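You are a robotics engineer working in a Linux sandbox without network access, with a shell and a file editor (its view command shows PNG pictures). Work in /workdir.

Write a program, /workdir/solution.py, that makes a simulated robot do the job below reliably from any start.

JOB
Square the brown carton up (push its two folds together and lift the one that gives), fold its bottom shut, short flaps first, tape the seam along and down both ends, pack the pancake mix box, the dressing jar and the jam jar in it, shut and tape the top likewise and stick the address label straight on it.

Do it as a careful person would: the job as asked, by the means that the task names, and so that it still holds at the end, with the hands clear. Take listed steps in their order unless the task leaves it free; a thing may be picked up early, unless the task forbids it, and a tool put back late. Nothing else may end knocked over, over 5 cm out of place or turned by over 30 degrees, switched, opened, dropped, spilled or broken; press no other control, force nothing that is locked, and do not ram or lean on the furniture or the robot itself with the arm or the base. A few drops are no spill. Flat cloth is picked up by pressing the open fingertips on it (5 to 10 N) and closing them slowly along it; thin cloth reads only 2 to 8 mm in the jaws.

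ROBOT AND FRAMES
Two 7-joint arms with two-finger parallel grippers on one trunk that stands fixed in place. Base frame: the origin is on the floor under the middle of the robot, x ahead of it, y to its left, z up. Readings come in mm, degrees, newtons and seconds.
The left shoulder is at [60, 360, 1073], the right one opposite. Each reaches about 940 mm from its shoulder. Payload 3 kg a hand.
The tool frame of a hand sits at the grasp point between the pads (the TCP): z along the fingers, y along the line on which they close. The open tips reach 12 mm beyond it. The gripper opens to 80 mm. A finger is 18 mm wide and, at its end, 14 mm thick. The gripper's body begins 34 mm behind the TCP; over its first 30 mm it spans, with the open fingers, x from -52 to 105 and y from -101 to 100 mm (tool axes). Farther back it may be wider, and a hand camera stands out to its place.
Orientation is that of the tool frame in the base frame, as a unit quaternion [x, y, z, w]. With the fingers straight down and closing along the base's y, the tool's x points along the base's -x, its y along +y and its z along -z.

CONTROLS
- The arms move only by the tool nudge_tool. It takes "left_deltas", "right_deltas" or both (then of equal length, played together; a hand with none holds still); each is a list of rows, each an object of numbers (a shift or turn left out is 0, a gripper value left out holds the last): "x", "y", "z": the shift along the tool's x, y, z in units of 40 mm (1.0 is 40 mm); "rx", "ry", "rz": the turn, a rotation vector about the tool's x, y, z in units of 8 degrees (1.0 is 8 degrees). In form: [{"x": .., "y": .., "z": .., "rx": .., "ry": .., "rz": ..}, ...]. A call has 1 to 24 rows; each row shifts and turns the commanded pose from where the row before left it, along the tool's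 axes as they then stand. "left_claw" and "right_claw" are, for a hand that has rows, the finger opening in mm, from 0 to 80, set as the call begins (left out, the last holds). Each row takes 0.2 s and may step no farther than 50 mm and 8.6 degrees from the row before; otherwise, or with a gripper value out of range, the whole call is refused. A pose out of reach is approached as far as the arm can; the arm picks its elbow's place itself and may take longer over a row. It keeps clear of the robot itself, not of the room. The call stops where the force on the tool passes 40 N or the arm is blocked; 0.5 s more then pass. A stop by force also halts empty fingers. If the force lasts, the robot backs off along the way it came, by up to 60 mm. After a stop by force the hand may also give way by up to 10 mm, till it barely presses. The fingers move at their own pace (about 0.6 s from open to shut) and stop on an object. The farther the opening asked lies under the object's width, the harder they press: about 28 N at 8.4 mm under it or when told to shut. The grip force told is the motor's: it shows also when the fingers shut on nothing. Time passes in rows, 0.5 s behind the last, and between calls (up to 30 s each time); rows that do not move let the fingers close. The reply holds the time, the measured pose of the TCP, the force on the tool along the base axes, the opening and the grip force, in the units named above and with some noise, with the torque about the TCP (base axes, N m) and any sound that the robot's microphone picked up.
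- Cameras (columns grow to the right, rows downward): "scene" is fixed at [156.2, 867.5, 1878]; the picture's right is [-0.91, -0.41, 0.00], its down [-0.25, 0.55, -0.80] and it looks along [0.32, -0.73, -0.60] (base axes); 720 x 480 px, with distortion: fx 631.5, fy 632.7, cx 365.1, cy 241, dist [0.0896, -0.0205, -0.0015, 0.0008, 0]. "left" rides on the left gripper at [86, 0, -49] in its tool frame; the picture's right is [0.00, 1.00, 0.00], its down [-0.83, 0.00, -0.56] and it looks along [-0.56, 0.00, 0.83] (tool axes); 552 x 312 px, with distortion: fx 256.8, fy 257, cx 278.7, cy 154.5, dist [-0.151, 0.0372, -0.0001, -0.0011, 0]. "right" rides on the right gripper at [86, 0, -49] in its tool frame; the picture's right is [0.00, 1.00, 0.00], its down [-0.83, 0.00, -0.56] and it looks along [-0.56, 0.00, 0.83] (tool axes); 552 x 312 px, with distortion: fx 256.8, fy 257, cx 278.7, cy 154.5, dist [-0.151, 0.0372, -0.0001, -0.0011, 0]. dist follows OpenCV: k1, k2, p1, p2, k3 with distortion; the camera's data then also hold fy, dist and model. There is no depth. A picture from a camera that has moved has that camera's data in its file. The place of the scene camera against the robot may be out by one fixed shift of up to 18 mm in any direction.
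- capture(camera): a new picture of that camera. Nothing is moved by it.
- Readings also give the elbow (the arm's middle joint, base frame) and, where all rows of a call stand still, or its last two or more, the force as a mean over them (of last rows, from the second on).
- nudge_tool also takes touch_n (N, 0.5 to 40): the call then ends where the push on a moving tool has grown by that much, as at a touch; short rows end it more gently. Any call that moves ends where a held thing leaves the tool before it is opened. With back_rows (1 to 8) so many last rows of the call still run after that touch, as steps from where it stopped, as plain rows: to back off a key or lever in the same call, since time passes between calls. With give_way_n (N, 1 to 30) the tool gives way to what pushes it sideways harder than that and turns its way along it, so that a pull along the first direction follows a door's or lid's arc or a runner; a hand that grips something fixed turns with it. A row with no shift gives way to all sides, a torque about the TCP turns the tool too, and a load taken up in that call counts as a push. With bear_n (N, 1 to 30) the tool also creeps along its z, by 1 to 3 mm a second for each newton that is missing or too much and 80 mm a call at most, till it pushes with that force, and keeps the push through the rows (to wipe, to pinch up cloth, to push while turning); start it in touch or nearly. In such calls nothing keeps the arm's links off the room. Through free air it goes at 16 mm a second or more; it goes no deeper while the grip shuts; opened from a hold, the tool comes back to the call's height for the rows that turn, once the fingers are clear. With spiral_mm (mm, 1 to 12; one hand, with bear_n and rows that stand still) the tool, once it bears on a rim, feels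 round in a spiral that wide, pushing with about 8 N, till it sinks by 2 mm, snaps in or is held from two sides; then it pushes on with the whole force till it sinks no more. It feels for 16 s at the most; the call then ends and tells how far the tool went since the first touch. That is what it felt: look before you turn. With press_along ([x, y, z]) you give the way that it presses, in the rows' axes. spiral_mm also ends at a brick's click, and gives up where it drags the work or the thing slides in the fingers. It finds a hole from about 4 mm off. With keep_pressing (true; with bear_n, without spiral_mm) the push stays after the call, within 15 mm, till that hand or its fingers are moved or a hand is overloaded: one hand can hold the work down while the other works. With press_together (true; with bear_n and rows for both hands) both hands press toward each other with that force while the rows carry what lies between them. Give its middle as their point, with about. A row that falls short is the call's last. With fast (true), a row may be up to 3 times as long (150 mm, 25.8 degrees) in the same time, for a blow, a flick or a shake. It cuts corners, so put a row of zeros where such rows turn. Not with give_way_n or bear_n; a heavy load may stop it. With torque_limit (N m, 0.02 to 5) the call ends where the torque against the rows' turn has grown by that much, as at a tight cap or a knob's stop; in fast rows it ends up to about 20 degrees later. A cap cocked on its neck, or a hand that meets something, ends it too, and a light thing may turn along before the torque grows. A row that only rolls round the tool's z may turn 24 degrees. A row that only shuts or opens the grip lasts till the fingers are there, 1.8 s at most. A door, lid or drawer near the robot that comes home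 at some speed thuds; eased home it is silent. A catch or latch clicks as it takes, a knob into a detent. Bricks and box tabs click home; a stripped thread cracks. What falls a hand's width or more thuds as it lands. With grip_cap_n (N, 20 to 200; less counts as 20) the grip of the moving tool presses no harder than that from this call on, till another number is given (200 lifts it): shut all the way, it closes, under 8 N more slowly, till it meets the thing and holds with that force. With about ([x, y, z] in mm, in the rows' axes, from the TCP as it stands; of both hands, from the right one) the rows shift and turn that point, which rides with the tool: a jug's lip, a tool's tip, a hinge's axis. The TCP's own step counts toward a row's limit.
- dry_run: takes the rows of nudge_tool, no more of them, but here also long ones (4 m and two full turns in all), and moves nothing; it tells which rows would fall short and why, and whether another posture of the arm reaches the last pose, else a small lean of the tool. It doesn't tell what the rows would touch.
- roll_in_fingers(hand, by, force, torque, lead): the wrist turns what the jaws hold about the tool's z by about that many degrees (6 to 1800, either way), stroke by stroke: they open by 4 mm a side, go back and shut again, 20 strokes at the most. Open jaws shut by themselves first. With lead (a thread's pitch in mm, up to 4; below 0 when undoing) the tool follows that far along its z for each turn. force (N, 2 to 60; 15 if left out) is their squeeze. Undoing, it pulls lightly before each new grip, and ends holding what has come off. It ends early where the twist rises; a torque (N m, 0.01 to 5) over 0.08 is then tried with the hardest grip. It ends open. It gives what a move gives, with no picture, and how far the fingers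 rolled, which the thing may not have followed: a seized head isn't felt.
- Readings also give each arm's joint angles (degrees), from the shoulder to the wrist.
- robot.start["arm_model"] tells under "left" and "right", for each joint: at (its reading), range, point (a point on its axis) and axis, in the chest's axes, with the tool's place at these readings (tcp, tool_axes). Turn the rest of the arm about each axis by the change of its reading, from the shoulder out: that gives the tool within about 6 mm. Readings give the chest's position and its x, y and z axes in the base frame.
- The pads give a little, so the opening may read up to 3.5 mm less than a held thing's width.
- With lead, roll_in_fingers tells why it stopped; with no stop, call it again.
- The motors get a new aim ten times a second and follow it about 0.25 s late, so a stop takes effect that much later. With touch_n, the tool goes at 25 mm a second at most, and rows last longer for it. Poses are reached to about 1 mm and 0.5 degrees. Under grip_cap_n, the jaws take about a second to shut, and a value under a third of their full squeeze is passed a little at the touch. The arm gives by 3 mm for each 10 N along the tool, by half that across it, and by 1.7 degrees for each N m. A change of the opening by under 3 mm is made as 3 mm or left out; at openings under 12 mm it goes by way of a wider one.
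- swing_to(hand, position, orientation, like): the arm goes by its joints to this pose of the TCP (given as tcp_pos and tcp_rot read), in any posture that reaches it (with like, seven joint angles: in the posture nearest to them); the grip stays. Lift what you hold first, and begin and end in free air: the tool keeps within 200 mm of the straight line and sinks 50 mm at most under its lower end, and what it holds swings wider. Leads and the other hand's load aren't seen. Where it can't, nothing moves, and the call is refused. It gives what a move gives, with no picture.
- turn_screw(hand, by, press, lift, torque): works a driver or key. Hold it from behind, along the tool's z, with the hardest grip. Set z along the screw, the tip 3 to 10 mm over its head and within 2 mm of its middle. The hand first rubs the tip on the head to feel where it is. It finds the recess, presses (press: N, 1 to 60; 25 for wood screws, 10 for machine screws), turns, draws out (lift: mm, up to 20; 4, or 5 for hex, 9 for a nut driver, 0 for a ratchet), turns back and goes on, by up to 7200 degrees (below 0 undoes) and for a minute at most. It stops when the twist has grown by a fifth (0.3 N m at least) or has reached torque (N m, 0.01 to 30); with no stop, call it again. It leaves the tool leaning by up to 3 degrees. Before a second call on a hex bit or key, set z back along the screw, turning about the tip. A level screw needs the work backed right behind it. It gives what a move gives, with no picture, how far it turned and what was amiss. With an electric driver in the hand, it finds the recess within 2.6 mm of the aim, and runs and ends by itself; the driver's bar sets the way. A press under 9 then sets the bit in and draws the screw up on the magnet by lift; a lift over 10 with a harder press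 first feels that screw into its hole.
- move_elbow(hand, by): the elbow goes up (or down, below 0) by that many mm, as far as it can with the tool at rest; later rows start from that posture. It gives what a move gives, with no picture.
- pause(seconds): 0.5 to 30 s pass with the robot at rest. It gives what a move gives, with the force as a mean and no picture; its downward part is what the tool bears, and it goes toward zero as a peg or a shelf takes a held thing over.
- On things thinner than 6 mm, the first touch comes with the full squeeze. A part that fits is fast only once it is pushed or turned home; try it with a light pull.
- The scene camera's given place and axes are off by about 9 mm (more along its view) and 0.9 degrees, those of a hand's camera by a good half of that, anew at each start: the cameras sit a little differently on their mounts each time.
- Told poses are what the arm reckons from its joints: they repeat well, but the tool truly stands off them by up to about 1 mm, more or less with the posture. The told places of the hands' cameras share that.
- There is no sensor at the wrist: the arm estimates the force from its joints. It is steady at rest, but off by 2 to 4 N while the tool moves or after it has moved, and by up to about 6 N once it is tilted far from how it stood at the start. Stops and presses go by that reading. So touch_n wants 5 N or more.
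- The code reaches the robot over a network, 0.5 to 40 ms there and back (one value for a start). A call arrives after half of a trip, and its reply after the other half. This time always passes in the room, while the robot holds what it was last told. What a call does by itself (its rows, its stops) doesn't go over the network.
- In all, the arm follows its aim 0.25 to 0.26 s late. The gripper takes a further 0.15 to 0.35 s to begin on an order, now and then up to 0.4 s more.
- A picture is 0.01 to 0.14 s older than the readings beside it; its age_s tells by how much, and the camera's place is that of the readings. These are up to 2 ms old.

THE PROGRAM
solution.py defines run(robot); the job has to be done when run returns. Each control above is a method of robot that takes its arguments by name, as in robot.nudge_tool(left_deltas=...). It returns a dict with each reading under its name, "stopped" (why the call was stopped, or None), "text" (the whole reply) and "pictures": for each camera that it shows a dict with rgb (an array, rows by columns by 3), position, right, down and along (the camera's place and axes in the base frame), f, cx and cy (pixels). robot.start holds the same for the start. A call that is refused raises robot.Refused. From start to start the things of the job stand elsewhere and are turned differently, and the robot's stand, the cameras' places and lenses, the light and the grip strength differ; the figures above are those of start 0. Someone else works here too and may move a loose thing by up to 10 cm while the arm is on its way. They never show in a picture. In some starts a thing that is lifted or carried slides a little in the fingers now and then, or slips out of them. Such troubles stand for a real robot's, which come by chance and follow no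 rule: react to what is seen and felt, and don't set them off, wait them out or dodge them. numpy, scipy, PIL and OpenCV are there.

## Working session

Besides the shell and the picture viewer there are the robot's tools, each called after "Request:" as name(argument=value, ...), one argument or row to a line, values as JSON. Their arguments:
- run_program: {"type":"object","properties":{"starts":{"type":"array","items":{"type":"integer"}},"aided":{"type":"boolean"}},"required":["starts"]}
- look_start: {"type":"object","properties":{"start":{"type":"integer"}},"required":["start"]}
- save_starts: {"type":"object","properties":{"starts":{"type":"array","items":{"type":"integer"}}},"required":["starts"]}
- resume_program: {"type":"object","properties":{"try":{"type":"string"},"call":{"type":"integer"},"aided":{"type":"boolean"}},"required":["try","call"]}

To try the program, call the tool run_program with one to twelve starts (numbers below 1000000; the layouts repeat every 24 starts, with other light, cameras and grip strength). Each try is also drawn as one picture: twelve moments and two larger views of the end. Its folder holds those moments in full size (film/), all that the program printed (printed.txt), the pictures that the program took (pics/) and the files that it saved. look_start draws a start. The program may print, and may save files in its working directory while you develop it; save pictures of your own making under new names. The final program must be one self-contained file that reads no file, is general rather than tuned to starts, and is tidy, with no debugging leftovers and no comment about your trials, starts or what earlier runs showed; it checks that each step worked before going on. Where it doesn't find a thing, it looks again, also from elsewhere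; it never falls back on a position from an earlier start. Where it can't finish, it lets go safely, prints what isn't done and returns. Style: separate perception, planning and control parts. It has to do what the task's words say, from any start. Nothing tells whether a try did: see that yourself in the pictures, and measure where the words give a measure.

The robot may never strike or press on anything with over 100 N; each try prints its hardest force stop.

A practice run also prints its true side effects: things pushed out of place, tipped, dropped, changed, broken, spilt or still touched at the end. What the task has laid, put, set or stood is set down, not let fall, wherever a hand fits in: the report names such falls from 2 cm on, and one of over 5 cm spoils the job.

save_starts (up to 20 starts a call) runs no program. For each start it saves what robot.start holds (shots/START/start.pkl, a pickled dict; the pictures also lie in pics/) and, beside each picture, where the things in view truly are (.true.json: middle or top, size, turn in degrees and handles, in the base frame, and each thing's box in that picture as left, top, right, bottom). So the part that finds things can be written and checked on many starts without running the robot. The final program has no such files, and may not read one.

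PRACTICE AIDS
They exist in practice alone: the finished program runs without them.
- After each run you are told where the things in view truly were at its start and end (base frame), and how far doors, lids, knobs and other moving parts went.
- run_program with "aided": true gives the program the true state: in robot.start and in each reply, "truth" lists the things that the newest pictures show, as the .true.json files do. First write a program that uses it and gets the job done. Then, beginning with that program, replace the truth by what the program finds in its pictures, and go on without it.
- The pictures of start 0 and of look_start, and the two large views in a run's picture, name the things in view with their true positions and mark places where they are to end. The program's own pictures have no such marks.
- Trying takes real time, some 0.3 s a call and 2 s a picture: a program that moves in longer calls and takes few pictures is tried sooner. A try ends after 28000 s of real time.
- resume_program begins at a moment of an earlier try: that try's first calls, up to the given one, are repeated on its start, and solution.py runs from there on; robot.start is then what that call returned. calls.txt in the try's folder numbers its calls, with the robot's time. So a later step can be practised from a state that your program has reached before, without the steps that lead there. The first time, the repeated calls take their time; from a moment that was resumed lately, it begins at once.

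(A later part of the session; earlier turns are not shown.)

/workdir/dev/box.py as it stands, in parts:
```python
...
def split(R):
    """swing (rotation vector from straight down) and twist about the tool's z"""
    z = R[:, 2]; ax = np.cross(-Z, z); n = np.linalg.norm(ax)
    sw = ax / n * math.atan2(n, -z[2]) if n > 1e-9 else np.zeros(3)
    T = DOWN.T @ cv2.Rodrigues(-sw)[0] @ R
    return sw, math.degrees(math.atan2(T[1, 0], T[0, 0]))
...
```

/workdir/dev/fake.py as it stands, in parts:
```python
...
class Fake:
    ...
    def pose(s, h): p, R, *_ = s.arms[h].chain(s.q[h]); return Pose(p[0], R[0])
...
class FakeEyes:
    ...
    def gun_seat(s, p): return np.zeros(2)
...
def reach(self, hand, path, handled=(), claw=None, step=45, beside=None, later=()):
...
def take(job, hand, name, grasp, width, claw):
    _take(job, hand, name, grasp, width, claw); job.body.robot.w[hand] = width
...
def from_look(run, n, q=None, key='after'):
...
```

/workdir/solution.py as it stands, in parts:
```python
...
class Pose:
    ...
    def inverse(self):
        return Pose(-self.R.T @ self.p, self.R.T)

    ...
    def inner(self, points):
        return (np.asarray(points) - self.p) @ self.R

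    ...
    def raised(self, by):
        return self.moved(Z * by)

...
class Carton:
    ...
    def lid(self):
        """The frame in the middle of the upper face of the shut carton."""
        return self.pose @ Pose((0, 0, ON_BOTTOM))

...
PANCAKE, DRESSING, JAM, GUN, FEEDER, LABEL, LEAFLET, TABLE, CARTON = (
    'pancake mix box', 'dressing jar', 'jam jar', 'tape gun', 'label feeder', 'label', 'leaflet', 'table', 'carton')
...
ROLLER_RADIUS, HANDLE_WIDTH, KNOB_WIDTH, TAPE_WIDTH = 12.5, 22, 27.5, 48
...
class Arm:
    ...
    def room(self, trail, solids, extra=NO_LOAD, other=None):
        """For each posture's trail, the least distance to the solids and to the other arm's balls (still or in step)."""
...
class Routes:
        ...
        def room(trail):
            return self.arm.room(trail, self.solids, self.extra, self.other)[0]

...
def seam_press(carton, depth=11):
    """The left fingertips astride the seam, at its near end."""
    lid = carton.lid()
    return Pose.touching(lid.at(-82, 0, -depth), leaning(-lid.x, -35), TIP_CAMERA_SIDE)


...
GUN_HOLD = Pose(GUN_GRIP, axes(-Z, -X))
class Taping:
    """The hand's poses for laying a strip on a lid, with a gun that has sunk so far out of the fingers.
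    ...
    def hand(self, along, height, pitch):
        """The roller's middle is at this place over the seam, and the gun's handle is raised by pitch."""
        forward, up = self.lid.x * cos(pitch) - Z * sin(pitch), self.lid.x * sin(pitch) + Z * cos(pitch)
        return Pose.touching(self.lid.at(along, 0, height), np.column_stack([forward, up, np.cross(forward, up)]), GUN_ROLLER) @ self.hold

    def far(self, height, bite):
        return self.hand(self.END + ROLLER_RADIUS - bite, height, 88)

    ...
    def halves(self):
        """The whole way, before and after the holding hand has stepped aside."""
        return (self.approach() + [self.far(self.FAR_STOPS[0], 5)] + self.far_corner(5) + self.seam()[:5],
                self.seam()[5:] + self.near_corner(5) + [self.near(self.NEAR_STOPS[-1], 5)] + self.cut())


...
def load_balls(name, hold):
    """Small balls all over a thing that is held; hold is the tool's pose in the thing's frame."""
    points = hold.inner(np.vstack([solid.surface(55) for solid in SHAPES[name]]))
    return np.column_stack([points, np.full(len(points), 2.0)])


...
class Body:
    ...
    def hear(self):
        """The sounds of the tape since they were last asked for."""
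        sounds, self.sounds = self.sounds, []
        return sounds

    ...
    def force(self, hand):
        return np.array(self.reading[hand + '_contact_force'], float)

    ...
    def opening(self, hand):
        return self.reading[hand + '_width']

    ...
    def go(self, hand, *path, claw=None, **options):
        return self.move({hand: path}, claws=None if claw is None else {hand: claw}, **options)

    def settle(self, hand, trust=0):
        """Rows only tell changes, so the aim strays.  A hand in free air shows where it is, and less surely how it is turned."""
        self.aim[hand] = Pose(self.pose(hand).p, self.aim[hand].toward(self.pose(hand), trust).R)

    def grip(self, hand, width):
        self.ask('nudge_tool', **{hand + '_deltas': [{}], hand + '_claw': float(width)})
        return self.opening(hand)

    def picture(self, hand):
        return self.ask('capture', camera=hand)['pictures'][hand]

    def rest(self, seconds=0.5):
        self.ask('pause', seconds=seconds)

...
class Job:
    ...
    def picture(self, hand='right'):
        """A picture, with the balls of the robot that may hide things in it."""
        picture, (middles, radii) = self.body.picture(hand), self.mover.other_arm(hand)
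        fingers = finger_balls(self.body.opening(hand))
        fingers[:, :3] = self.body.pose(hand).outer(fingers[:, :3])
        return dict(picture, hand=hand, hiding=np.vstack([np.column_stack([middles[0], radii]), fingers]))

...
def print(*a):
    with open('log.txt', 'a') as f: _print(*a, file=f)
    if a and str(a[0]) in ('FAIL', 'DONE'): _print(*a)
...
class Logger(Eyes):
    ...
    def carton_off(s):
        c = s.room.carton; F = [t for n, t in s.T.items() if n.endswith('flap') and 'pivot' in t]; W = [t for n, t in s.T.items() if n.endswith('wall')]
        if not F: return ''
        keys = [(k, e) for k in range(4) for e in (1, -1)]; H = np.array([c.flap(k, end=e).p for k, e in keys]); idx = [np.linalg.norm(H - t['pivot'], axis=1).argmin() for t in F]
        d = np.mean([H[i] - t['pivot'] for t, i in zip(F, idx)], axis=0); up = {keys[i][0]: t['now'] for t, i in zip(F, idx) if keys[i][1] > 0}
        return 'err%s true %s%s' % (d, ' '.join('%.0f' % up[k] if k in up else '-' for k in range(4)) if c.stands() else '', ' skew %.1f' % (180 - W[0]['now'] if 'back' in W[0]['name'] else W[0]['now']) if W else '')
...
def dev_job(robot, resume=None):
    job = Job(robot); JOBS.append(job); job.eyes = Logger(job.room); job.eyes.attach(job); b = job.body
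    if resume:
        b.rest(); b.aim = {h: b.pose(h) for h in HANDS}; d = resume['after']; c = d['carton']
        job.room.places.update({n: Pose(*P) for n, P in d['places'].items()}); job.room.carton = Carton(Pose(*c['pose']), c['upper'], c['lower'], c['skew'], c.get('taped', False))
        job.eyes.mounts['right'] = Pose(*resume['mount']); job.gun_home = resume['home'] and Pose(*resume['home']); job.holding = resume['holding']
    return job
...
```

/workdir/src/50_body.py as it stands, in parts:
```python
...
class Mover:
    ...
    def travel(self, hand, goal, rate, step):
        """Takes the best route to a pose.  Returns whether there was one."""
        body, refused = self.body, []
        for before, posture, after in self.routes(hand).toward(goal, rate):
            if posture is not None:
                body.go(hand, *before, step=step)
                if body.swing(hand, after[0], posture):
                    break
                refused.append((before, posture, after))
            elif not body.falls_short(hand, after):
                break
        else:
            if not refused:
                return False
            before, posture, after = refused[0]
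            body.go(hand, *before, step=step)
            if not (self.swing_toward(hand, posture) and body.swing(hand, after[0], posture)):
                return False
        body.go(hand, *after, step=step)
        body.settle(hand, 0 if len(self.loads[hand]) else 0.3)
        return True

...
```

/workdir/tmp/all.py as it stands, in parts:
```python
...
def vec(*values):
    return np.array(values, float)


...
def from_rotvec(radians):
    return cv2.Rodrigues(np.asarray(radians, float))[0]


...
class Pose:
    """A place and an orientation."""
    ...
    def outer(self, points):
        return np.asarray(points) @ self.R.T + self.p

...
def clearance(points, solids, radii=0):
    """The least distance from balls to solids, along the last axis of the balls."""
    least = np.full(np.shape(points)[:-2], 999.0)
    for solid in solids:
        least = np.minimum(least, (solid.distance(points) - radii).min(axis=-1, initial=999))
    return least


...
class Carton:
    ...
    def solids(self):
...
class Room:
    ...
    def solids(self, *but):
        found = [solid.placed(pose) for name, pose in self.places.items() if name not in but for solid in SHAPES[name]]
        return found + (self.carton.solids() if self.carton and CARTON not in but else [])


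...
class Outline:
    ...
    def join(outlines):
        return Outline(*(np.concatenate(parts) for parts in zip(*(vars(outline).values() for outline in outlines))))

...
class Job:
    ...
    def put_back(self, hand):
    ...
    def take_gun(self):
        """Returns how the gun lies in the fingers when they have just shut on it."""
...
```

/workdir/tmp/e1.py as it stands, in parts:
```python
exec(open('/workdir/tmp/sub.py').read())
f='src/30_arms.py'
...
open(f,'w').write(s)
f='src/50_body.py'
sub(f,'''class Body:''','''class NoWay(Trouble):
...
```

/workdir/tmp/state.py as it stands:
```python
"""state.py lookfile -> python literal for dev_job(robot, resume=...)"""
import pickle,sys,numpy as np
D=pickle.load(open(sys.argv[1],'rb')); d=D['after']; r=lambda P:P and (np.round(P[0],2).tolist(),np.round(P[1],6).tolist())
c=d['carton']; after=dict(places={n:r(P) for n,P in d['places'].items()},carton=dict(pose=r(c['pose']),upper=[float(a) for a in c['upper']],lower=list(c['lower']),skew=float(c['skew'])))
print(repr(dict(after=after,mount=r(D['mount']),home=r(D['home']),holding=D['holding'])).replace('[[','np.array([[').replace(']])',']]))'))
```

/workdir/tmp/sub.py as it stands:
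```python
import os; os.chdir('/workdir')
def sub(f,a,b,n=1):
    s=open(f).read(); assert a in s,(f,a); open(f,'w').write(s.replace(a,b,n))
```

```bash
cd /workdir && cat tmp/mk2.sh; S=$(python3 tmp/state.py runs/089_start62/look015.pkl); cat > tmp/ex_far.sh <<E2
tmp/mk2.sh <<'E'
def gun_true(job, tag):
    b = job.body; F = b.force('right'), b.force('left'); T = b.reading['right_wrist_torque']; view = job.picture(); e = job.eyes; t = e.T.get('red tape gun'); hand = b.pose('right')
    walls = [w for n, w in e.T.items() if n.endswith('flap') and 'pivot' in w]
    print(tag, 't%.0f' % b.reading['clock'], 'F', *F, 'T', ['%.2f' % x for x in T], 'w', b.opening('right'), b.reading['right_grip_force'], 'off', hand.p - b.aim['right'].p, 'gun', t and (hand.inner(t['centre']), t['tilt'], round(t['yaw'], 1)), 'seat', e.gun_seat(view), 'cart', e.carton_off()[:24], b.hear())
    return t
def run(robot):
    job = dev_job(robot, resume=$S); b = job.body; carton = job.room.carton
    b.aim['left'] = seam_press(carton); grip = job.room.places[GUN] @ GUN_HOLD; job.holding = True
    job.taken['right'] = GUN, job.room.places.pop(GUN), grip, HANDLE_WIDTH
    job.mover.loads['right'] = load_balls(GUN, job.taken['right'][1].inverse() @ grip)
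    print(gun_true(job, 'seat'))
    b.go('right', grip.raised(14), step=5); gun_true(job, 'up14')
    b.go('right', grip.raised(100), step=10); gun_true(job, 'up100')
    b.rest(4); gun_true(job, 'rest')
    taping = Taping(carton.lid()); first, second = taping.halves()
    job.mover.reach('right', first, (CARTON,), step=25, later=second); gun_true(job, 'above')
    b.go('right', first[1], step=10); b.settle('right'); gun_true(job, 'start')
    for bite in (-4, -1, 2, 4, 6, 8, 10, 12, 14, 16):
        b.go('right', taping.far(-44, bite), step=3); ripped = 'rip' in b.sounds; gun_true(job, 'bite %d' % bite)
        if ripped: break
    for height in (-27, -9):
        for more in (0, 1.5, 3, 4.5):
            b.go('right', taping.far(height, bite + more), step=3); ripped = 'rip' in b.sounds; gun_true(job, 'h %d bite %.1f' % (height, bite + more))
            if ripped: break
        bite += more
    print('DONE')
E
E2
bash tmp/ex_far.sh; tail -30 solution.py | cut -c1-150 | head -12; (for L in 0 3 9 12 14 20; do OMP_NUM_THREADS=1 python3 dev/fake.py $L -q; done > tmp/fake_c.txt 2>&1 &) ; nproc
```

```text
#!/bin/bash
cd /workdir; cat src/*.py dev/harness.py > solution.py; cat >> solution.py; python3 -m py_compile solution.py
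    close = job.close
    def closed():
        close(); ends(job)
    closed.__name__ = 'close'; job.close = closed
def gun_true(job, tag):
    b = job.body; F = b.force('right'), b.force('left'); T = b.reading['right_wrist_torque']; view = job.picture(); e = job.eyes; t = e.T.get('red tap
    walls = [w for n, w in e.T.items() if n.endswith('flap') and 'pivot' in w]
    print(tag, 't%.0f' % b.reading['clock'], 'F', *F, 'T', ['%.2f' % x for x in T], 'w', b.opening('right'), b.reading['right_grip_force'], 'off', han
    return t
def run(robot):
    job = dev_job(robot, resume={'after': {'places': {'table': ([792.18, -332.07, 740.0], np.array([[1.0, 0.000502, 0.0], [-0.000502, 1.0, 0.0], [0.0,
    b.aim['left'] = seam_press(carton); grip = job.room.places[GUN] @ GUN_HOLD; job.holding = True
2
```

Request:
resume_program(
  try="089_start62",
  call=176,
  aided=true,
)

```text
start 62: the program ran to its end; ended at 492 s after 38 calls; force stops 0; side effects: food carton back bottom is still touched; food carton front bottom is still touched; tape gun is still touched; picture: runs/090_start62/film.png
truly, at the start (base frame, mm): brown carton middle [707.0, -255.0, 742.0], turned -90.0 degrees; pancake mix box middle [665.0, 72.0, 761.0], turned -45.0 degrees; brown carton inside top [662.0, -255.0, 818.0], turned -90.0 degrees; dressing jar middle [810.0, -85.0, 772.0], turned 26.0 degrees; jam jar middle [774.0, 36.0, 772.0], turned -124.0 degrees; address label middle [687.0, -615.0, 815.0], turned -90.0 degrees; brown carton back bottom flap middle [618.0, -405.0, 751.0], turned to 0.0 degrees (shut 90.0, open 0.0); brown carton right bottom flap middle [622.0, -435.0, 744.0], turned to -0.0 degrees (shut 90.0, open 0.0); brown carton front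 bottom flap middle [618.0, -255.0, 742.0], turned to 0.0 degrees (shut 90.0, open 0.0); brown carton back wall middle [707.0, -405.0, 751.0], turned to 178.0 degrees (shut 90.0, open 0.0); brown carton left bottom flap middle [622.0, -225.0, 748.0], turned to 0.0 degrees (shut 90.0, open 0.0); label feeder middle [713.0, -615.0, 777.0], turned -90.0 degrees; brown carton left wall middle [707.0, -225.0, 748.0], turned to 2.0 degrees (shut 90.0, open 0.0); brown carton back top flap middle [796.0, -405.0, 751.0], turned to 0.0 degrees (shut 90.0, open 0.0)
truly, at the end (base frame, mm): pancake mix box middle [665.0, 72.0, 761.0], turned -45.0 degrees; brown carton inside top [642.0, -206.0, 911.0], turned -1.0 degrees; dressing jar middle [810.0, -85.0, 772.0], turned 26.0 degrees; jam jar middle [774.0, 36.0, 772.0], turned -124.0 degrees; address label middle [687.0, -615.0, 815.0], turned -90.0 degrees; brown carton left bottom flap middle [576.0, -206.0, 913.0], turned to 90.0 degrees (shut 90.0, open 0.0); red tape gun middle [799.0, -209.0, 1053.0], turned 25.0 degrees; brown carton left wall middle [538.0, -204.0, 866.0], turned to 87.7 degrees (shut 90.0, open 0.0); brown carton front bottom flap middle [641.0, -244.0, 917.0], turned to 90.3 degrees (shut 90.0, open 0.0); brown carton back bottom flap middle [649.0, -167.0, 917.0], turned to 90.3 degrees (shut 90.0, open 0.0); brown carton back wall middle [649.0, -129.0, 866.0], turned to 92.3 degrees (shut 90.0, open 0.0); brown carton right bottom flap middle [714.0, -206.0, 913.0], turned to 90.0 degrees (shut 90.0, open 0.0); brown carton left top flap middle [539.0, -204.0, 781.0], turned to 0.0 degrees (shut 90.0, open 0.0); brown carton front top flap middle [641.0, -286.0, 778.0], turned to -4.4 degrees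 (shut 90.0, open 0.0); brown carton back top flap middle [650.0, -134.0, 778.0], turned to 7.5 degrees (shut 90.0, open 0.0); brown carton right wall middle [752.0, -208.0, 867.0], turned to 87.7 degrees (shut 90.0, open 0.0)
truly, parts that move: brown carton back bottom flap turns from 90 (shut) to 0 (open) degrees: 0 at the start, -1.8 to 90.3 on the way, 90.3 at the end; brown carton right bottom flap turns from 90 (shut) to 0 (open) degrees: -0 at the start, -0.1 to 108.7 on the way, 90 at the end; brown carton front bottom flap turns from 90 (shut) to 0 (open) degrees: 0 at the start, -1.4 to 90.3 on the way, 90.3 at the end; brown carton back wall turns from 90 (shut) to 0 (open) degrees: 178 at the start, 45 to 178 on the way, 92.3 at the end; brown carton left bottom flap turns from 90 (shut) to 0 (open) degrees: 0 at the start, 0 to 110.2 on the way, 90 at the end; brown carton left wall turns from 90 (shut) to 0 (open) degrees: 2 at the start, 2 to 135 on the way, 87.7 at the end; brown carton back top flap turns from 90 (shut) to 0 (open) degrees: 0 at the start, 0 to 8.3 on the way, 7.5 at the end; brown carton left top flap turns from 90 (shut) to 0 (open) degrees: 0 at the start, 0 to 0 on the way, 0 at the end
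DONE
```

```bash
cd /workdir; cut -c1-260 runs/090_start62/log.txt; cat tmp/fake_c.txt
```

```text
seat t446 F [-1.4  0.5  1.8] [ 1.9 -1.1 21.7] T ['-0.04', '-0.10', '-0.11'] w 21.9 20.6 off [0. 0. 0.] gun (array([-33.7,  17.5,   1. ]), 0, 87.0) seat [-20.5 -21.3] cart err[-1.  -0.9 -0.2] true []
{'name': 'red tape gun', 'centre': [794.0, -479.0, 769.0], 'size': [307.0, 125.0, 58.0], 'yaw': 87.0, 'tilt': 0, 'foot_top_z': [740.0, 798.0], 'handles': [[807.0, -573.0, 769.0]]}
up14 t448 F [-2.1  0.1 -3.3] [ 0.9 -0.3 22.7] T ['-0.24', '-0.32', '-0.03'] w 21.9 21.4 off [-0.  -0.6 -1.2] gun (array([-33.6,  17.6,   0.6]), 0, 87.0) seat [-20.5 -21.3] cart err[-1.  -0.7 -0.2] true []
up100 t452 F [-1.9 -0.5 -3.2] [ 1.3 -0.7 22.3] T ['-0.14', '-0.23', '0.08'] w 21.9 21.1 off [-0.3 -0.3 -0.2] gun (array([-33.3,  17.3,   0.7]), 0, 87.0) seat [-20.1 -19.8] cart err[-1.  -0.9 -0.2] true []
rest t457 F [-1.9 -0.4 -3.3] [ 1.5 -0.7 21.9] T ['-0.14', '-0.23', '0.08'] w 21.9 21.1 off [-0.3 -0.2 -0.6] gun (array([-33.2,  17.3,   1.3]), 0, 87.0) seat [-20.  -19.3] cart err[-0.8 -0.9 -0.2] true []
above t469 F [-3.7 -0.2 -3.9] [ 1.5 -0.6 21.8] T ['-0.19', '0.16', '0.04'] w 21.9 20.9 off [0. 0. 0.] gun (array([-32.9,  17.4,   3.2]), 94, 58.0) seat [-19.8  -8.6] cart err[-0.8 -0.6 -0.2] true []
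start t472 F [-1.7  0.  -2.6] [ 1.3  0.1 22.1] T ['-0.27', '0.20', '0.23'] w 21.9 20.4 off [0. 0. 0.] gun (array([-33. ,  17.1,   3.2]), 94, 60.0) seat [-19.9  -8.9] cart err[-0.9 -0.5 -0.2] true []
bite -4 t474 F [-2.  -0.6 -2.6] [ 1.8 -0.4 21.8] T ['-0.19', '0.16', '0.15'] w 21.9 20.5 off [0.1 0.  0.1] gun (array([-33.5,  17. ,   4. ]), 94, 59.0) seat [-20.2 -10.1] cart err[-0.9 -0.5 -0.2] true []
bite -1 t475 F [-0.7 -0.7 -0.9] [ 1.3 -0.1 22. ] T ['-0.35', '-0.10', '0.09'] w 21.9 21.4 off [0.2 0.3 0.1] gun (array([-32.6,  16.7,   3.7]), 94, 54.0) seat [-20.3 -10.5] cart err[-0.9 -0.5 -0.2] true []
bite 2 t477 F [ 1.3 -0.7 -2.4] [ 0.7  0.5 22.3] T ['-0.20', '-0.38', '0.12'] w 21.9 20.9 off [0.8 0.1 0.3] gun (array([-33. ,  16.7,   3.9]), 94, 47.0) seat [-19.9  -8.9] cart err[-0.8 -0.6 -0.1] true []
bite 4 t478 F [ 1.9 -0.4 -2. ] [ 0.7  0.4 22. ] T ['-0.15', '-0.47', '0.10'] w 21.9 21.1 off [ 1.1 -0.   0.4] gun (array([-33.2,  17.4,   4. ]), 94, 43.0) seat [-19.9  -9.2] cart err[-0.8 -0.7 -0.1] true []
bite 6 t480 F [ 1.8 -0.5 -2.3] [ 0.6  0.5 22. ] T ['-0.17', '-0.50', '0.08'] w 22.2 21.0 off [1.1 0.2 0.4] gun (array([-33.2,  17.3,   3.7]), 94, 38.0) seat [-20.4 -11.4] cart err[-0.8 -0.7 -0.1] true []
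bite 8 t481 F [ 1.9 -0.5 -2.7] [ 0.5  0.6 22.2] T ['-0.15', '-0.54', '0.09'] w 22.5 21.0 off [1.1 0.3 0.1] gun (array([-33. ,  18.3,   3.7]), 94, 34.0) seat [-21.7 -17.5] cart err[-0.8 -0.7 -0.1] true []
bite 10 t482 F [ 1.9 -1.1 -4. ] [ 0.   0.7 22.3] T ['-0.06', '-0.51', '0.12'] w 22.5 21.5 off [1.2 0.3 0.7] gun (array([-32.6,  18.2,   3.6]), 94, 31.0) seat [-22.  -20.7] cart err[-0.8 -0.7 -0.1] true []
bite 12 t484 F [ 1.9 -1.9 -3.5] [ 0.1  0.6 22.4] T ['0.00', '-0.56', '0.12'] w 22.8 21.2 off [0.7 0.1 1. ] gun (array([-32.9,  18.7,   3.8]), 94, 28.0) seat [-22.  -22.7] cart err[-0.8 -0.7 -0.2] true ['rip']
h -27 bite 12.0 t487 F [-0.2 -0.1 -4.1] [ 0.1 -0.1 22.1] T ['-0.10', '-0.29', '-0.03'] w 22.8 21.1 off [0.9 0.1 0.2] gun (array([-33.1,  18.6,   3.8]), 93, 28.0) seat [-21.9 -22.8] cart err[-0.6 -0.7 -0.2] true []
h -27 bite 13.5 t488 F [ 0.7  0.  -3.7] [ 0.1  0.2 22.1] T ['-0.03', '-0.42', '0.01'] w 22.8 20.7 off [ 1.  -0.   0.3] gun (array([-33.3,  18.9,   3.9]), 94, 27.0) seat [-22.3 -25.9] cart err[-0.6 -0.7 -0.2] true ['rip']
h -9 bite 13.5 t491 F [ 1.3 -0.3 -5.2] [-0.1 -0.2 21.1] T ['0.07', '-0.44', '0.13'] w 23.1 21.3 off [ 0.8 -0.4 -0.3] gun (array([-32.6,  19.3,   3.3]), 93, 26.0) seat [ 40.7 -11.6] cart err[-0.5 -0.7 -0.2] true []
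h -9 bite 15.0 t492 F [ 1.7 -0.1 -4. ] [-0.1  0.2 21.4] T ['0.04', '-0.55', '0.10'] w 23.1 20.9 off [ 1.  -0.2  0.7] gun (array([-32.7,  19.4,   3. ]), 93, 25.0) seat [ 43.9 -25.2] cart err[-0.3 -0.6 -0.2] true ['rip']
DONE
0:3 close     t 466 n217 cpu 15 swings 1 gap   6 (21, 4) (8, 4) (117, 'jam j') (2, 'tape ') 
0:4 return_gun t 501 n236 cpu  3 swings 1 gap 310 (27, 4) (9, 4) (399, 'panca') (18, 'label') 
0:5 turn_over t 579 n265 cpu  9 swings 2 gap 165 (27, 4) (9, 4) (11, 'table') (23, 'table') 
0:9 close     t1030 n476 cpu  8 swings 0 gap   6 (17, 6) (8, 7) (63, 'table') (2, 'tape ') 
0:10 return_gun t1062 n494 cpu  5 swings 1 gap 291 (28, 4) (8, 4) (416, 'table') (18, 'label') 
0:11 label     t1174 n553 cpu  4 swings 1 gap  19 (24, 2) (8, 4) (77, 'table') (33, 'label') 
0 end 1174 553 d p G8/8(165,8,l22,0s) G8/8(165,-8,l22,0s) p* d* j* G8/8(165,8,l22,0s) G8/8(165,-8,l22,0s)
3:6 open_out  t 718 n346 cpu 13 swings 3 gap  47 (28, 4) (2, 7) (29, 'jam j') (5, 'jam j') 
3:7 pack      t 833 n410 cpu  7 swings 1 gap  20 (29, 4) (6, 4) (383, 'panca') (4, 'dress') 
3 end 1290 623 p d G9/9(205,8,l41,0s) G8/9(205,-8,l32,0s) G2/2(27,-8,l32,0s) j p d p* d* j* G9/9(205,8,l41,0s) G9/9(205,-8,l32,0s)
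9 end 1225 580 j p G8/8(177,0,l32,0s) G8/8(177,-0,l32,0s) d j p* d* j* G8/8(177,0,l32,0s) G8/8(177,-0,l32,0s)
12:3 close     t 460 n217 cpu 16 swings 1 gap   6 (21, 4) (8, 4) (124, 'dress') (2, 'tape ') 
12:4 return_gun t 496 n235 cpu 10 swings 0 gap 310 (27, 4) (9, 1) (376, 'jam j') (16, 'label') 
12 end 1169 550 j p G9/9(157,0,l32,0s) G9/9(157,0,l32,0s) p* d* j* G9/9(157,0,l41,0s) G9/9(157,0,l32,0s)
14 end 1177 551 d G8/8(177,0,l32,0s) G8/8(177,0,l32,0s) d p* d* j* G8/8(177,0,l32,0s) G8/8(177,-0,l32,0s)
20:4 return_gun t 478 n221 cpu 12 swings 1 gap 310 (27, 4) (7, 7) (394, 'dress') (4, 'tape ') 
20:6 open_out  t 644 n293 cpu 11 swings 1 gap  47 (24, 4) (3, 1) (20, 'dress') (3, 'dress') 
20:10 return_gun t1089 n507 cpu 11 swings 1 gap 301 (29, 4) (7, 7) (416, 'table') (4, 'tape ') 
20 end 1200 566 p G9/9(199,24,l41,0s) G9/9(199,-24,l49,0s) j p p* d* j* G9/9(199,24,l41,0s) G9/9(199,-24,l49,0s)
```

```bash
cd /workdir && grep -n "^def crossings" -A16 src/*.py | cut -d- -f3- ; grep -n "^def subdivide" -A14 src/*.py | cut -d- -f3-; cat > tmp/t29.py <<'E'
import sys, time
exec(open('/workdir/dev/fake.py').read().split("if __name__")[0])
for run, n in (('089_start69', 18), ('089_start62', 15)):
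    r, job = from_look(run, n); b = job.body
    carton = job.room.carton; grip = job.room.places[GUN] @ GUN_HOLD
    job.take('right', GUN, grip, HANDLE_WIDTH, 0); b.go('right', grip.raised(100))
    first, second = Taping(carton.lid()).halves()
    nudge = r.nudge_tool
    def spy(**k):
        P = r.cmd['right']; out = []
        for row in k['right_deltas']:
            g = lambda n: row.get(n, 0)
            P = P @ Pose(vec(g('x'), g('y'), g('z')) * 40, from_rotvec(np.radians(vec(g('rx'), g('ry'), g('rz')) * 8)))
            L = job.mover.loads['right']; c = clearance(P.outer(L[:, :3]), job.room.solids(), L[:, 3])
            out.append('%d/%.0f/%.0f/c%.0f' % (P.p[2], np.degrees(np.arccos(-P.z[2])), np.degrees(np.arcsin(P.x[2])), c))
        print(' '.join(out), P.p); return nudge(**k)
    r.nudge_tool = spy
    job.mover.reach('right', first, (CARTON,), step=25, later=second)
E
OMP_NUM_THREADS=1 python3 tmp/t29.py; sed -n 33,52p runs/089_start62/log.txt | cut -c1-150
```

```text
src/30_arms.py:141:def crossings(start, end):
    """Ways from one pose to another that keep the fingers as low as they can, twisting either way round."""
    (tilt0, twist0), (tilt1, twist1) = tilt_and_twist(start.R), tilt_and_twist(end.R)
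    short = wrap(twist1 - twist0)
    for twist in (short, short - math.copysign(360, short)):
        if abs(twist) < 320:
            count = max(3, math.ceil(abs(twist) / 30))
            yield [Pose(start.p + (end.p - start.p) * share,
                        from_rotvec(tilt0 + (tilt1 - tilt0) * share) @ DOWN @ turn(Z, twist0 + twist * share))
                   for share in np.linspace(0, 1, count + 1)]


class Routes:
    """Finds ways through free air for one arm, from where it stands."""

    HEIGHTS = (0, 960, 1040, 1120, 1200)
    GOOD = 18
src/10_geometry.py:163:def subdivide(paths, step, swivel):
    """Fills in equally long lists of poses, in step with each other; their first poses are left out."""
    filled = [[] for _ in paths]
    for k in range(1, len(paths[0])):
        count = max(max(1, math.ceil(path[k - 1].distance_to(path[k]) / step - 1e-3),
                        math.ceil(path[k - 1].angle_to(path[k]) / swivel - 1e-3)) for path in paths)
        for path, out in zip(paths, filled):
            out += [path[k - 1].toward(path[k], i / count) for i in range(1, count + 1)]
    return filled


class Solid:
    """A block: the pose of its middle and its size.  Fingers and loads may come close to a support."""

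    def __init__(self, pose, size, support=False):
893/nan/-0/c44 917/nan/-0/c44 942/nan/-0/c44 966/nan/-0/c44 991/nan/-0/c44 1015/nan/-0/c44 1040/nan/-0/c44 1045/5/-2/c53 1050/9/-3/c65 1056/14/-4/c80 1061/18/-4/c96 1067/22/-2/c109 1072/27/1/c124 1078/32/4/c136 1083/36/7/c150 1088/40/12/c157 1094/45/18/c166 1099/50/24/c177 1105/54/29/c189 1109/58/35/c193 1113/61/41/c188 1118/65/46/c168 1122/68/52/c143 1127/72/58/c115 [ 742. -366. 1127.]
1130/75/62/c93 1133/77/66/c68 1136/80/71/c50 1139/82/75/c45 1142/85/80/c45 1145/87/84/c43 1148/90/88/c47 1148/90/88/c47 [ 803. -216. 1149.]
893/nan/0/c63 917/nan/0/c80 942/nan/0/c82 966/nan/0/c86 991/nan/0/c95 1015/nan/0/c109 1040/nan/0/c121 1043/3/-3/c118 1047/6/-6/c116 1050/9/-8/c114 1054/12/-11/c113 1058/15/-13/c112 1061/18/-14/c110 1065/21/-15/c108 1069/24/-15/c108 1072/27/-15/c109 1076/30/-14/c112 1079/33/-12/c110 1083/36/-10/c111 1087/39/-7/c112 1090/42/-4/c115 1094/45/-0/c119 1098/48/5/c116 1101/51/10/c113 [ 707. -342. 1102.]
1105/54/15/c111 1108/57/20/c110 1112/60/25/c111 1116/63/31/c109 1119/66/37/c101 1123/69/43/c91 1127/72/49/c83 1130/75/56/c72 1134/78/62/c63 1137/81/69/c55 1141/84/75/c49 1145/87/82/c45 1148/90/88/c47 1148/90/88/c47 [ 812. -212. 1149.]
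   21 t586   cart 117/142 cart 131/205 [ 645.2 -205.5] -0.1 [90 90 90 90] 87.8   
   22 t611 r   tape 84/86 [ 794.2 -483.2] 87   
   23 t620 r   tape 60/70 [ 794.3 -483.9] 87   
   24 t628 seat [ 0.2  3.7 20.5] [-1.8 -2.3  1.7] 21.9 None
  NOTE sunk (np.float64(-20.6), np.float64(-89.1), array([-20.6, -21.2]))
   25 t647 start [-0.8  4.2 21.1] [-1.6 -0.7 -3.1] 21.9 None
   26 t671 r   tape 83/86 [ 794.9 -483.6] 87   
   27 t680 r   tape 60/71 [ 794.9 -484.5] 87   
   28 t688 seat [-0.5  3.1  4.6] [-1.4 -1.3  0.8] 21.9 None
  NOTE sunk (np.float64(5.1), np.float64(26.8), array([-21.9, -23.3]))
   29 t709 start [-1.4  3.2 19.1] [-2.1 -0.5 -3.8] 21.9 None
   30 t733 r   tape 75/86 [ 794.3 -483.2] 86   
   31 t745 r   tape 62/72 [ 794.4 -484. ] 86   
   32 t753 seat [0.3 3.2 6.7] [-1.  -0.3  1. ] 21.9 None
  NOTE sunk (np.float64(8.2), np.float64(39.9), array([-21.5, -23.8]))
   33 t773 start [-0.3  3.8 22.4] [-0.7 -0.3 -3.3] 21.9 None
   34 t797 r   tape 85/86 [ 794.1 -484.8] 86   
   35 t808 r   tape 59/70 [ 794.4 -485.5] 86   
   36 t816 seat [-0.8  2.5  7.2] [-1.7  0.6  1.9] 21.9 None
  NOTE sunk (np.float64(0.4), np.float64(4.4), array([-22.6, -24.4]))/workdir/tmp/t29.py:15: RuntimeWarning: invalid value encountered in arccos
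  out.append('%d/%.0f/%.0f/c%.0f' % (P.p[2], np.degrees(np.arccos(-P.z[2])), np.degrees(np.arcsin(P.x[2])), c))
```

```bash
cd /workdir && python3 - <<'E'
exec(open('/workdir/tmp/sub.py').read())
f='src/50_body.py'
sub(f,"""        body.go(hand, *after, step=step)
        body.settle""","""        body.go(hand, *after, step=step, swivel=min(8, step / 3))
        body.settle""")
E
S=$(python3 tmp/state.py runs/089_start62/look015.pkl); cat > tmp/ex_far.sh <<E2
tmp/mk2.sh <<'E'
def gun_true(job, tag):
    b = job.body; F = b.force('right'), b.force('left'); view = job.picture(); e = job.eyes; t = e.T.get('red tape gun'); hand = b.pose('right')
    print(tag, 't%.0f' % b.reading['clock'], 'F', F[0], 'w', b.opening('right'), 'gun', t and (hand.inner(t['centre']), t['tilt']), 'seat', e.gun_seat(view), b.hear())
def run(robot):
    job = dev_job(robot, resume=$S); b = job.body; carton = job.room.carton
    b.aim['left'] = seam_press(carton); grip = job.room.places[GUN] @ GUN_HOLD; job.holding = True
    job.taken['right'] = GUN, job.room.places.pop(GUN), grip, HANDLE_WIDTH
    job.mover.loads['right'] = load_balls(GUN, job.taken['right'][1].inverse() @ grip)
    b.go('right', grip.raised(14), step=5)
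    b.go('right', grip.raised(100), step=8); gun_true(job, 'up100')
    taping = Taping(carton.lid()); first, second = taping.halves()
    for step in (12, 8, 25):
        job.mover.reach('right', first, (CARTON,), step=step, later=second); gun_true(job, 'out %d' % step)
        job.mover.reach('right', [grip.raised(100), grip], (*job.room.places, CARTON), step=step); gun_true(job, 'back %d' % step)
    job.put_back('right')
    job.take_gun(); gun_true(job, 'up100')
    job.mover.reach('right', first, (CARTON,), step=10, later=second); gun_true(job, 'out 10')
    b.go('right', first[1], step=10); b.settle('right'); b.go('right', taping.far(-44, -4), step=3); bite = 3
    for height in (-44, -27, -9):
        for bite in np.arange(bite, 17, 1.5):
            b.go('right', taping.far(height + 3, bite), taping.far(height, bite), step=1.5); ripped = 'rip' in b.sounds
            print('h', height, 'bite', bite, b.force('right'), b.opening('right'), b.hear())
            if ripped: break
    gun_true(job, 'end')
    print('DONE')
E
E2
bash tmp/ex_far.sh
```

```text
(no output)
```

Request:
resume_program(
  try="089_start62",
  call=176,
  aided=true,
)

```text
start 62: the program ran to its end; ended at 639 s after 78 calls; force stops 0; side effects: food carton back bottom is still touched; food carton front bottom is still touched; tape gun is still touched; picture: runs/091_start62/film.png
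truly, at the start (base frame, mm): brown carton middle [707.0, -255.0, 742.0], turned -90.0 degrees; pancake mix box middle [665.0, 72.0, 761.0], turned -45.0 degrees; brown carton inside top [662.0, -255.0, 818.0], turned -90.0 degrees; dressing jar middle [810.0, -85.0, 772.0], turned 26.0 degrees; jam jar middle [774.0, 36.0, 772.0], turned -124.0 degrees; address label middle [687.0, -615.0, 815.0], turned -90.0 degrees; brown carton back bottom flap middle [618.0, -405.0, 751.0], turned to 0.0 degrees (shut 90.0, open 0.0); brown carton right bottom flap middle [622.0, -435.0, 744.0], turned to -0.0 degrees (shut 90.0, open 0.0); brown carton front bottom flap middle [618.0, -255.0, 742.0], turned to 0.0 degrees (shut 90.0, open 0.0); brown carton back wall middle [707.0, -405.0, 751.0], turned to 178.0 degrees (shut 90.0, open 0.0); brown carton left bottom flap middle [622.0, -225.0, 748.0], turned to 0.0 degrees (shut 90.0, open 0.0); label feeder middle [713.0, -615.0, 777.0], turned -90.0 degrees; brown carton left wall middle [707.0, -225.0, 748.0], turned to 2.0 degrees (shut 90.0, open 0.0); brown carton back top flap middle [796.0, -405.0, 751.0], turned to 0.0 degrees (shut 90.0, open 0.0)
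truly, at the end (base frame, mm): brown carton middle [640.0, -284.0, 866.0], turned 0.0 degrees; pancake mix box middle [665.0, 72.0, 761.0], turned -45.0 degrees; brown carton inside top [640.0, -207.0, 911.0], turned 0.0 degrees; dressing jar middle [810.0, -85.0, 772.0], turned 26.0 degrees; jam jar middle [774.0, 36.0, 772.0], turned -124.0 degrees; address label middle [687.0, -615.0, 815.0], turned -90.0 degrees; brown carton left bottom flap middle [575.0, -208.0, 913.0], turned to 89.6 degrees (shut 90.0, open 0.0); red tape gun middle [796.0, -211.0, 1049.0], turned 5.0 degrees; brown carton left wall middle [537.0, -206.0, 866.0], turned to 87.7 degrees (shut 90.0, open 0.0); brown carton front bottom flap middle [640.0, -245.0, 919.0], turned to 87.7 degrees (shut 90.0, open 0.0); brown carton back bottom flap middle [647.0, -168.0, 918.0], turned to 88.7 degrees (shut 90.0, open 0.0); brown carton back wall middle [647.0, -130.0, 866.0], turned to 92.3 degrees (shut 90.0, open 0.0); brown carton right bottom flap middle [712.0, -206.0, 913.0], turned to 89.7 degrees (shut 90.0, open 0.0); brown carton left top flap middle [537.0, -206.0, 781.0], turned to 0.0 degrees (shut 90.0, open 0.0); brown carton front top flap middle [640.0, -283.0, 778.0], turned to 0.5 degrees (shut 90.0, open 0.0); brown carton back top flap middle [647.0, -132.0, 778.0], turned to 2.7 degrees (shut 90.0, open 0.0)
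truly, parts that move: brown carton back bottom flap turns from 90 (shut) to 0 (open) degrees: 0 at the start, 0 to 90.3 on the way, 88.7 at the end; brown carton right bottom flap turns from 90 (shut) to 0 (open) degrees: -0 at the start, -0 to 90 on the way, 89.7 at the end; brown carton front bottom flap turns from 90 (shut) to 0 (open) degrees: 0 at the start, 0 to 90.3 on the way, 87.7 at the end; brown carton back wall turns from 90 (shut) to 0 (open) degrees: 178 at the start, 92.2 to 178 on the way, 92.3 at the end; brown carton left bottom flap turns from 90 (shut) to 0 (open) degrees: 0 at the start, 0 to 90 on the way, 89.6 at the end; brown carton left wall turns from 90 (shut) to 0 (open) degrees: 2 at the start, 2 to 87.8 on the way, 87.7 at the end; brown carton back top flap turns from 90 (shut) to 0 (open) degrees: 0 at the start, 0 to 7.8 on the way, 2.7 at the end; brown carton left top flap turns from 90 (shut) to 0 (open) degrees: 0 at the start, 0 to 0 on the way, 0 at the end
DONE
```

```bash
cd /workdir; cut -c1-200 runs/091_start62/log.txt
```

```text
up100 t450 F [-0.7  0.5 -4.4] w 21.9 gun (array([-34.1,  17.4,   1.5]), 0) seat [-20.1 -19.8] []
out 12 t469 F [-4.2  0.  -4.5] w 21.9 gun (array([-32.9,  17.2,   1.5]), 91) seat [-20.2 -18.3] []
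back 12 t483 F [-2.   0.2 -2.4] w 21.9 gun (array([-33.7,  17.8,   1.3]), 2) seat [-20.  -16.2] []
out 8 t510 F [-1.8 -1.1 -4. ] w 21.9 gun (array([-33.3,  17.3,   2.6]), 92) seat [-20.1 -14.6] []
back 8 t529 F [-1.2  0.3 -2.7] w 21.9 gun (array([-33.8,  17.3,   1.9]), 3) seat [-19.7 -12. ] []
out 25 t542 F [-0.5 -0.7 -3.7] w 21.9 gun (array([-33.1,  17.2,   3.4]), 94) seat [-20.1 -10.2] []
back 25 t550 F [-1.3  0.6 -4.1] w 21.9 gun (array([-33.9,  17.1,   3.8]), 4) seat [-19.8  -7.4] []
    1 t566 r   tape 67/86 [ 793.1 -480.5] 86   
    2 t576 r   tape 53/68 [ 793.2 -481.3] 87 err(-0.8 -2.3 -0.4)  
    3 t584 seat [0.8 1.2 9.6] [-0.8  0.9  1.1] 21.9 (array([-35.3,  17.3,  -0.5]), 0, 86)
up100 t588 F [-1.2 -0.1 -2.5] w 21.9 gun (array([-35.5,  17.5,   0.5]), 0) seat [-20.9 -20.4] []
out 10 t610 F [-1.5 -0.3 -3.4] w 21.9 gun (array([-34.8,  16.8,   1.1]), 91) seat [-21.2 -18.3] []
h -44 bite 3.0 [ 1.6 -0.1 -3.1] 21.9 []
h -44 bite 4.5 [ 1.3 -0.9 -3.3] 21.9 []
h -44 bite 6.0 [ 1.1 -1.  -4.3] 22.2 []
h -44 bite 7.5 [ 1.9 -0.4 -3.9] 22.2 []
h -44 bite 9.0 [ 1.9  0.  -3.9] 22.2 []
h -44 bite 10.5 [ 1.1 -0.2 -4.1] 22.5 []
h -44 bite 12.0 [ 0.8 -0.4 -4.3] 22.5 []
h -44 bite 13.5 [ 0.7 -0.2 -3.3] 22.8 []
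h -44 bite 15.0 [ 0.  -0.3 -4.1] 23.1 ['rip']
h -27 bite 15.0 [ 0.7 -0.5 -4.1] 23.1 []
h -27 bite 16.5 [ 0.7 -0.4 -3.3] 23.1 ['rip']
h -9 bite 16.5 [ 0.8  0.2 -4.7] 23.1 []
end t639 F [ 0.8  0.2 -4.7] w 23.1 gun (array([-34.1,  20.4,   1.3]), 91) seat [-22.4 -29.9] []
DONE
```

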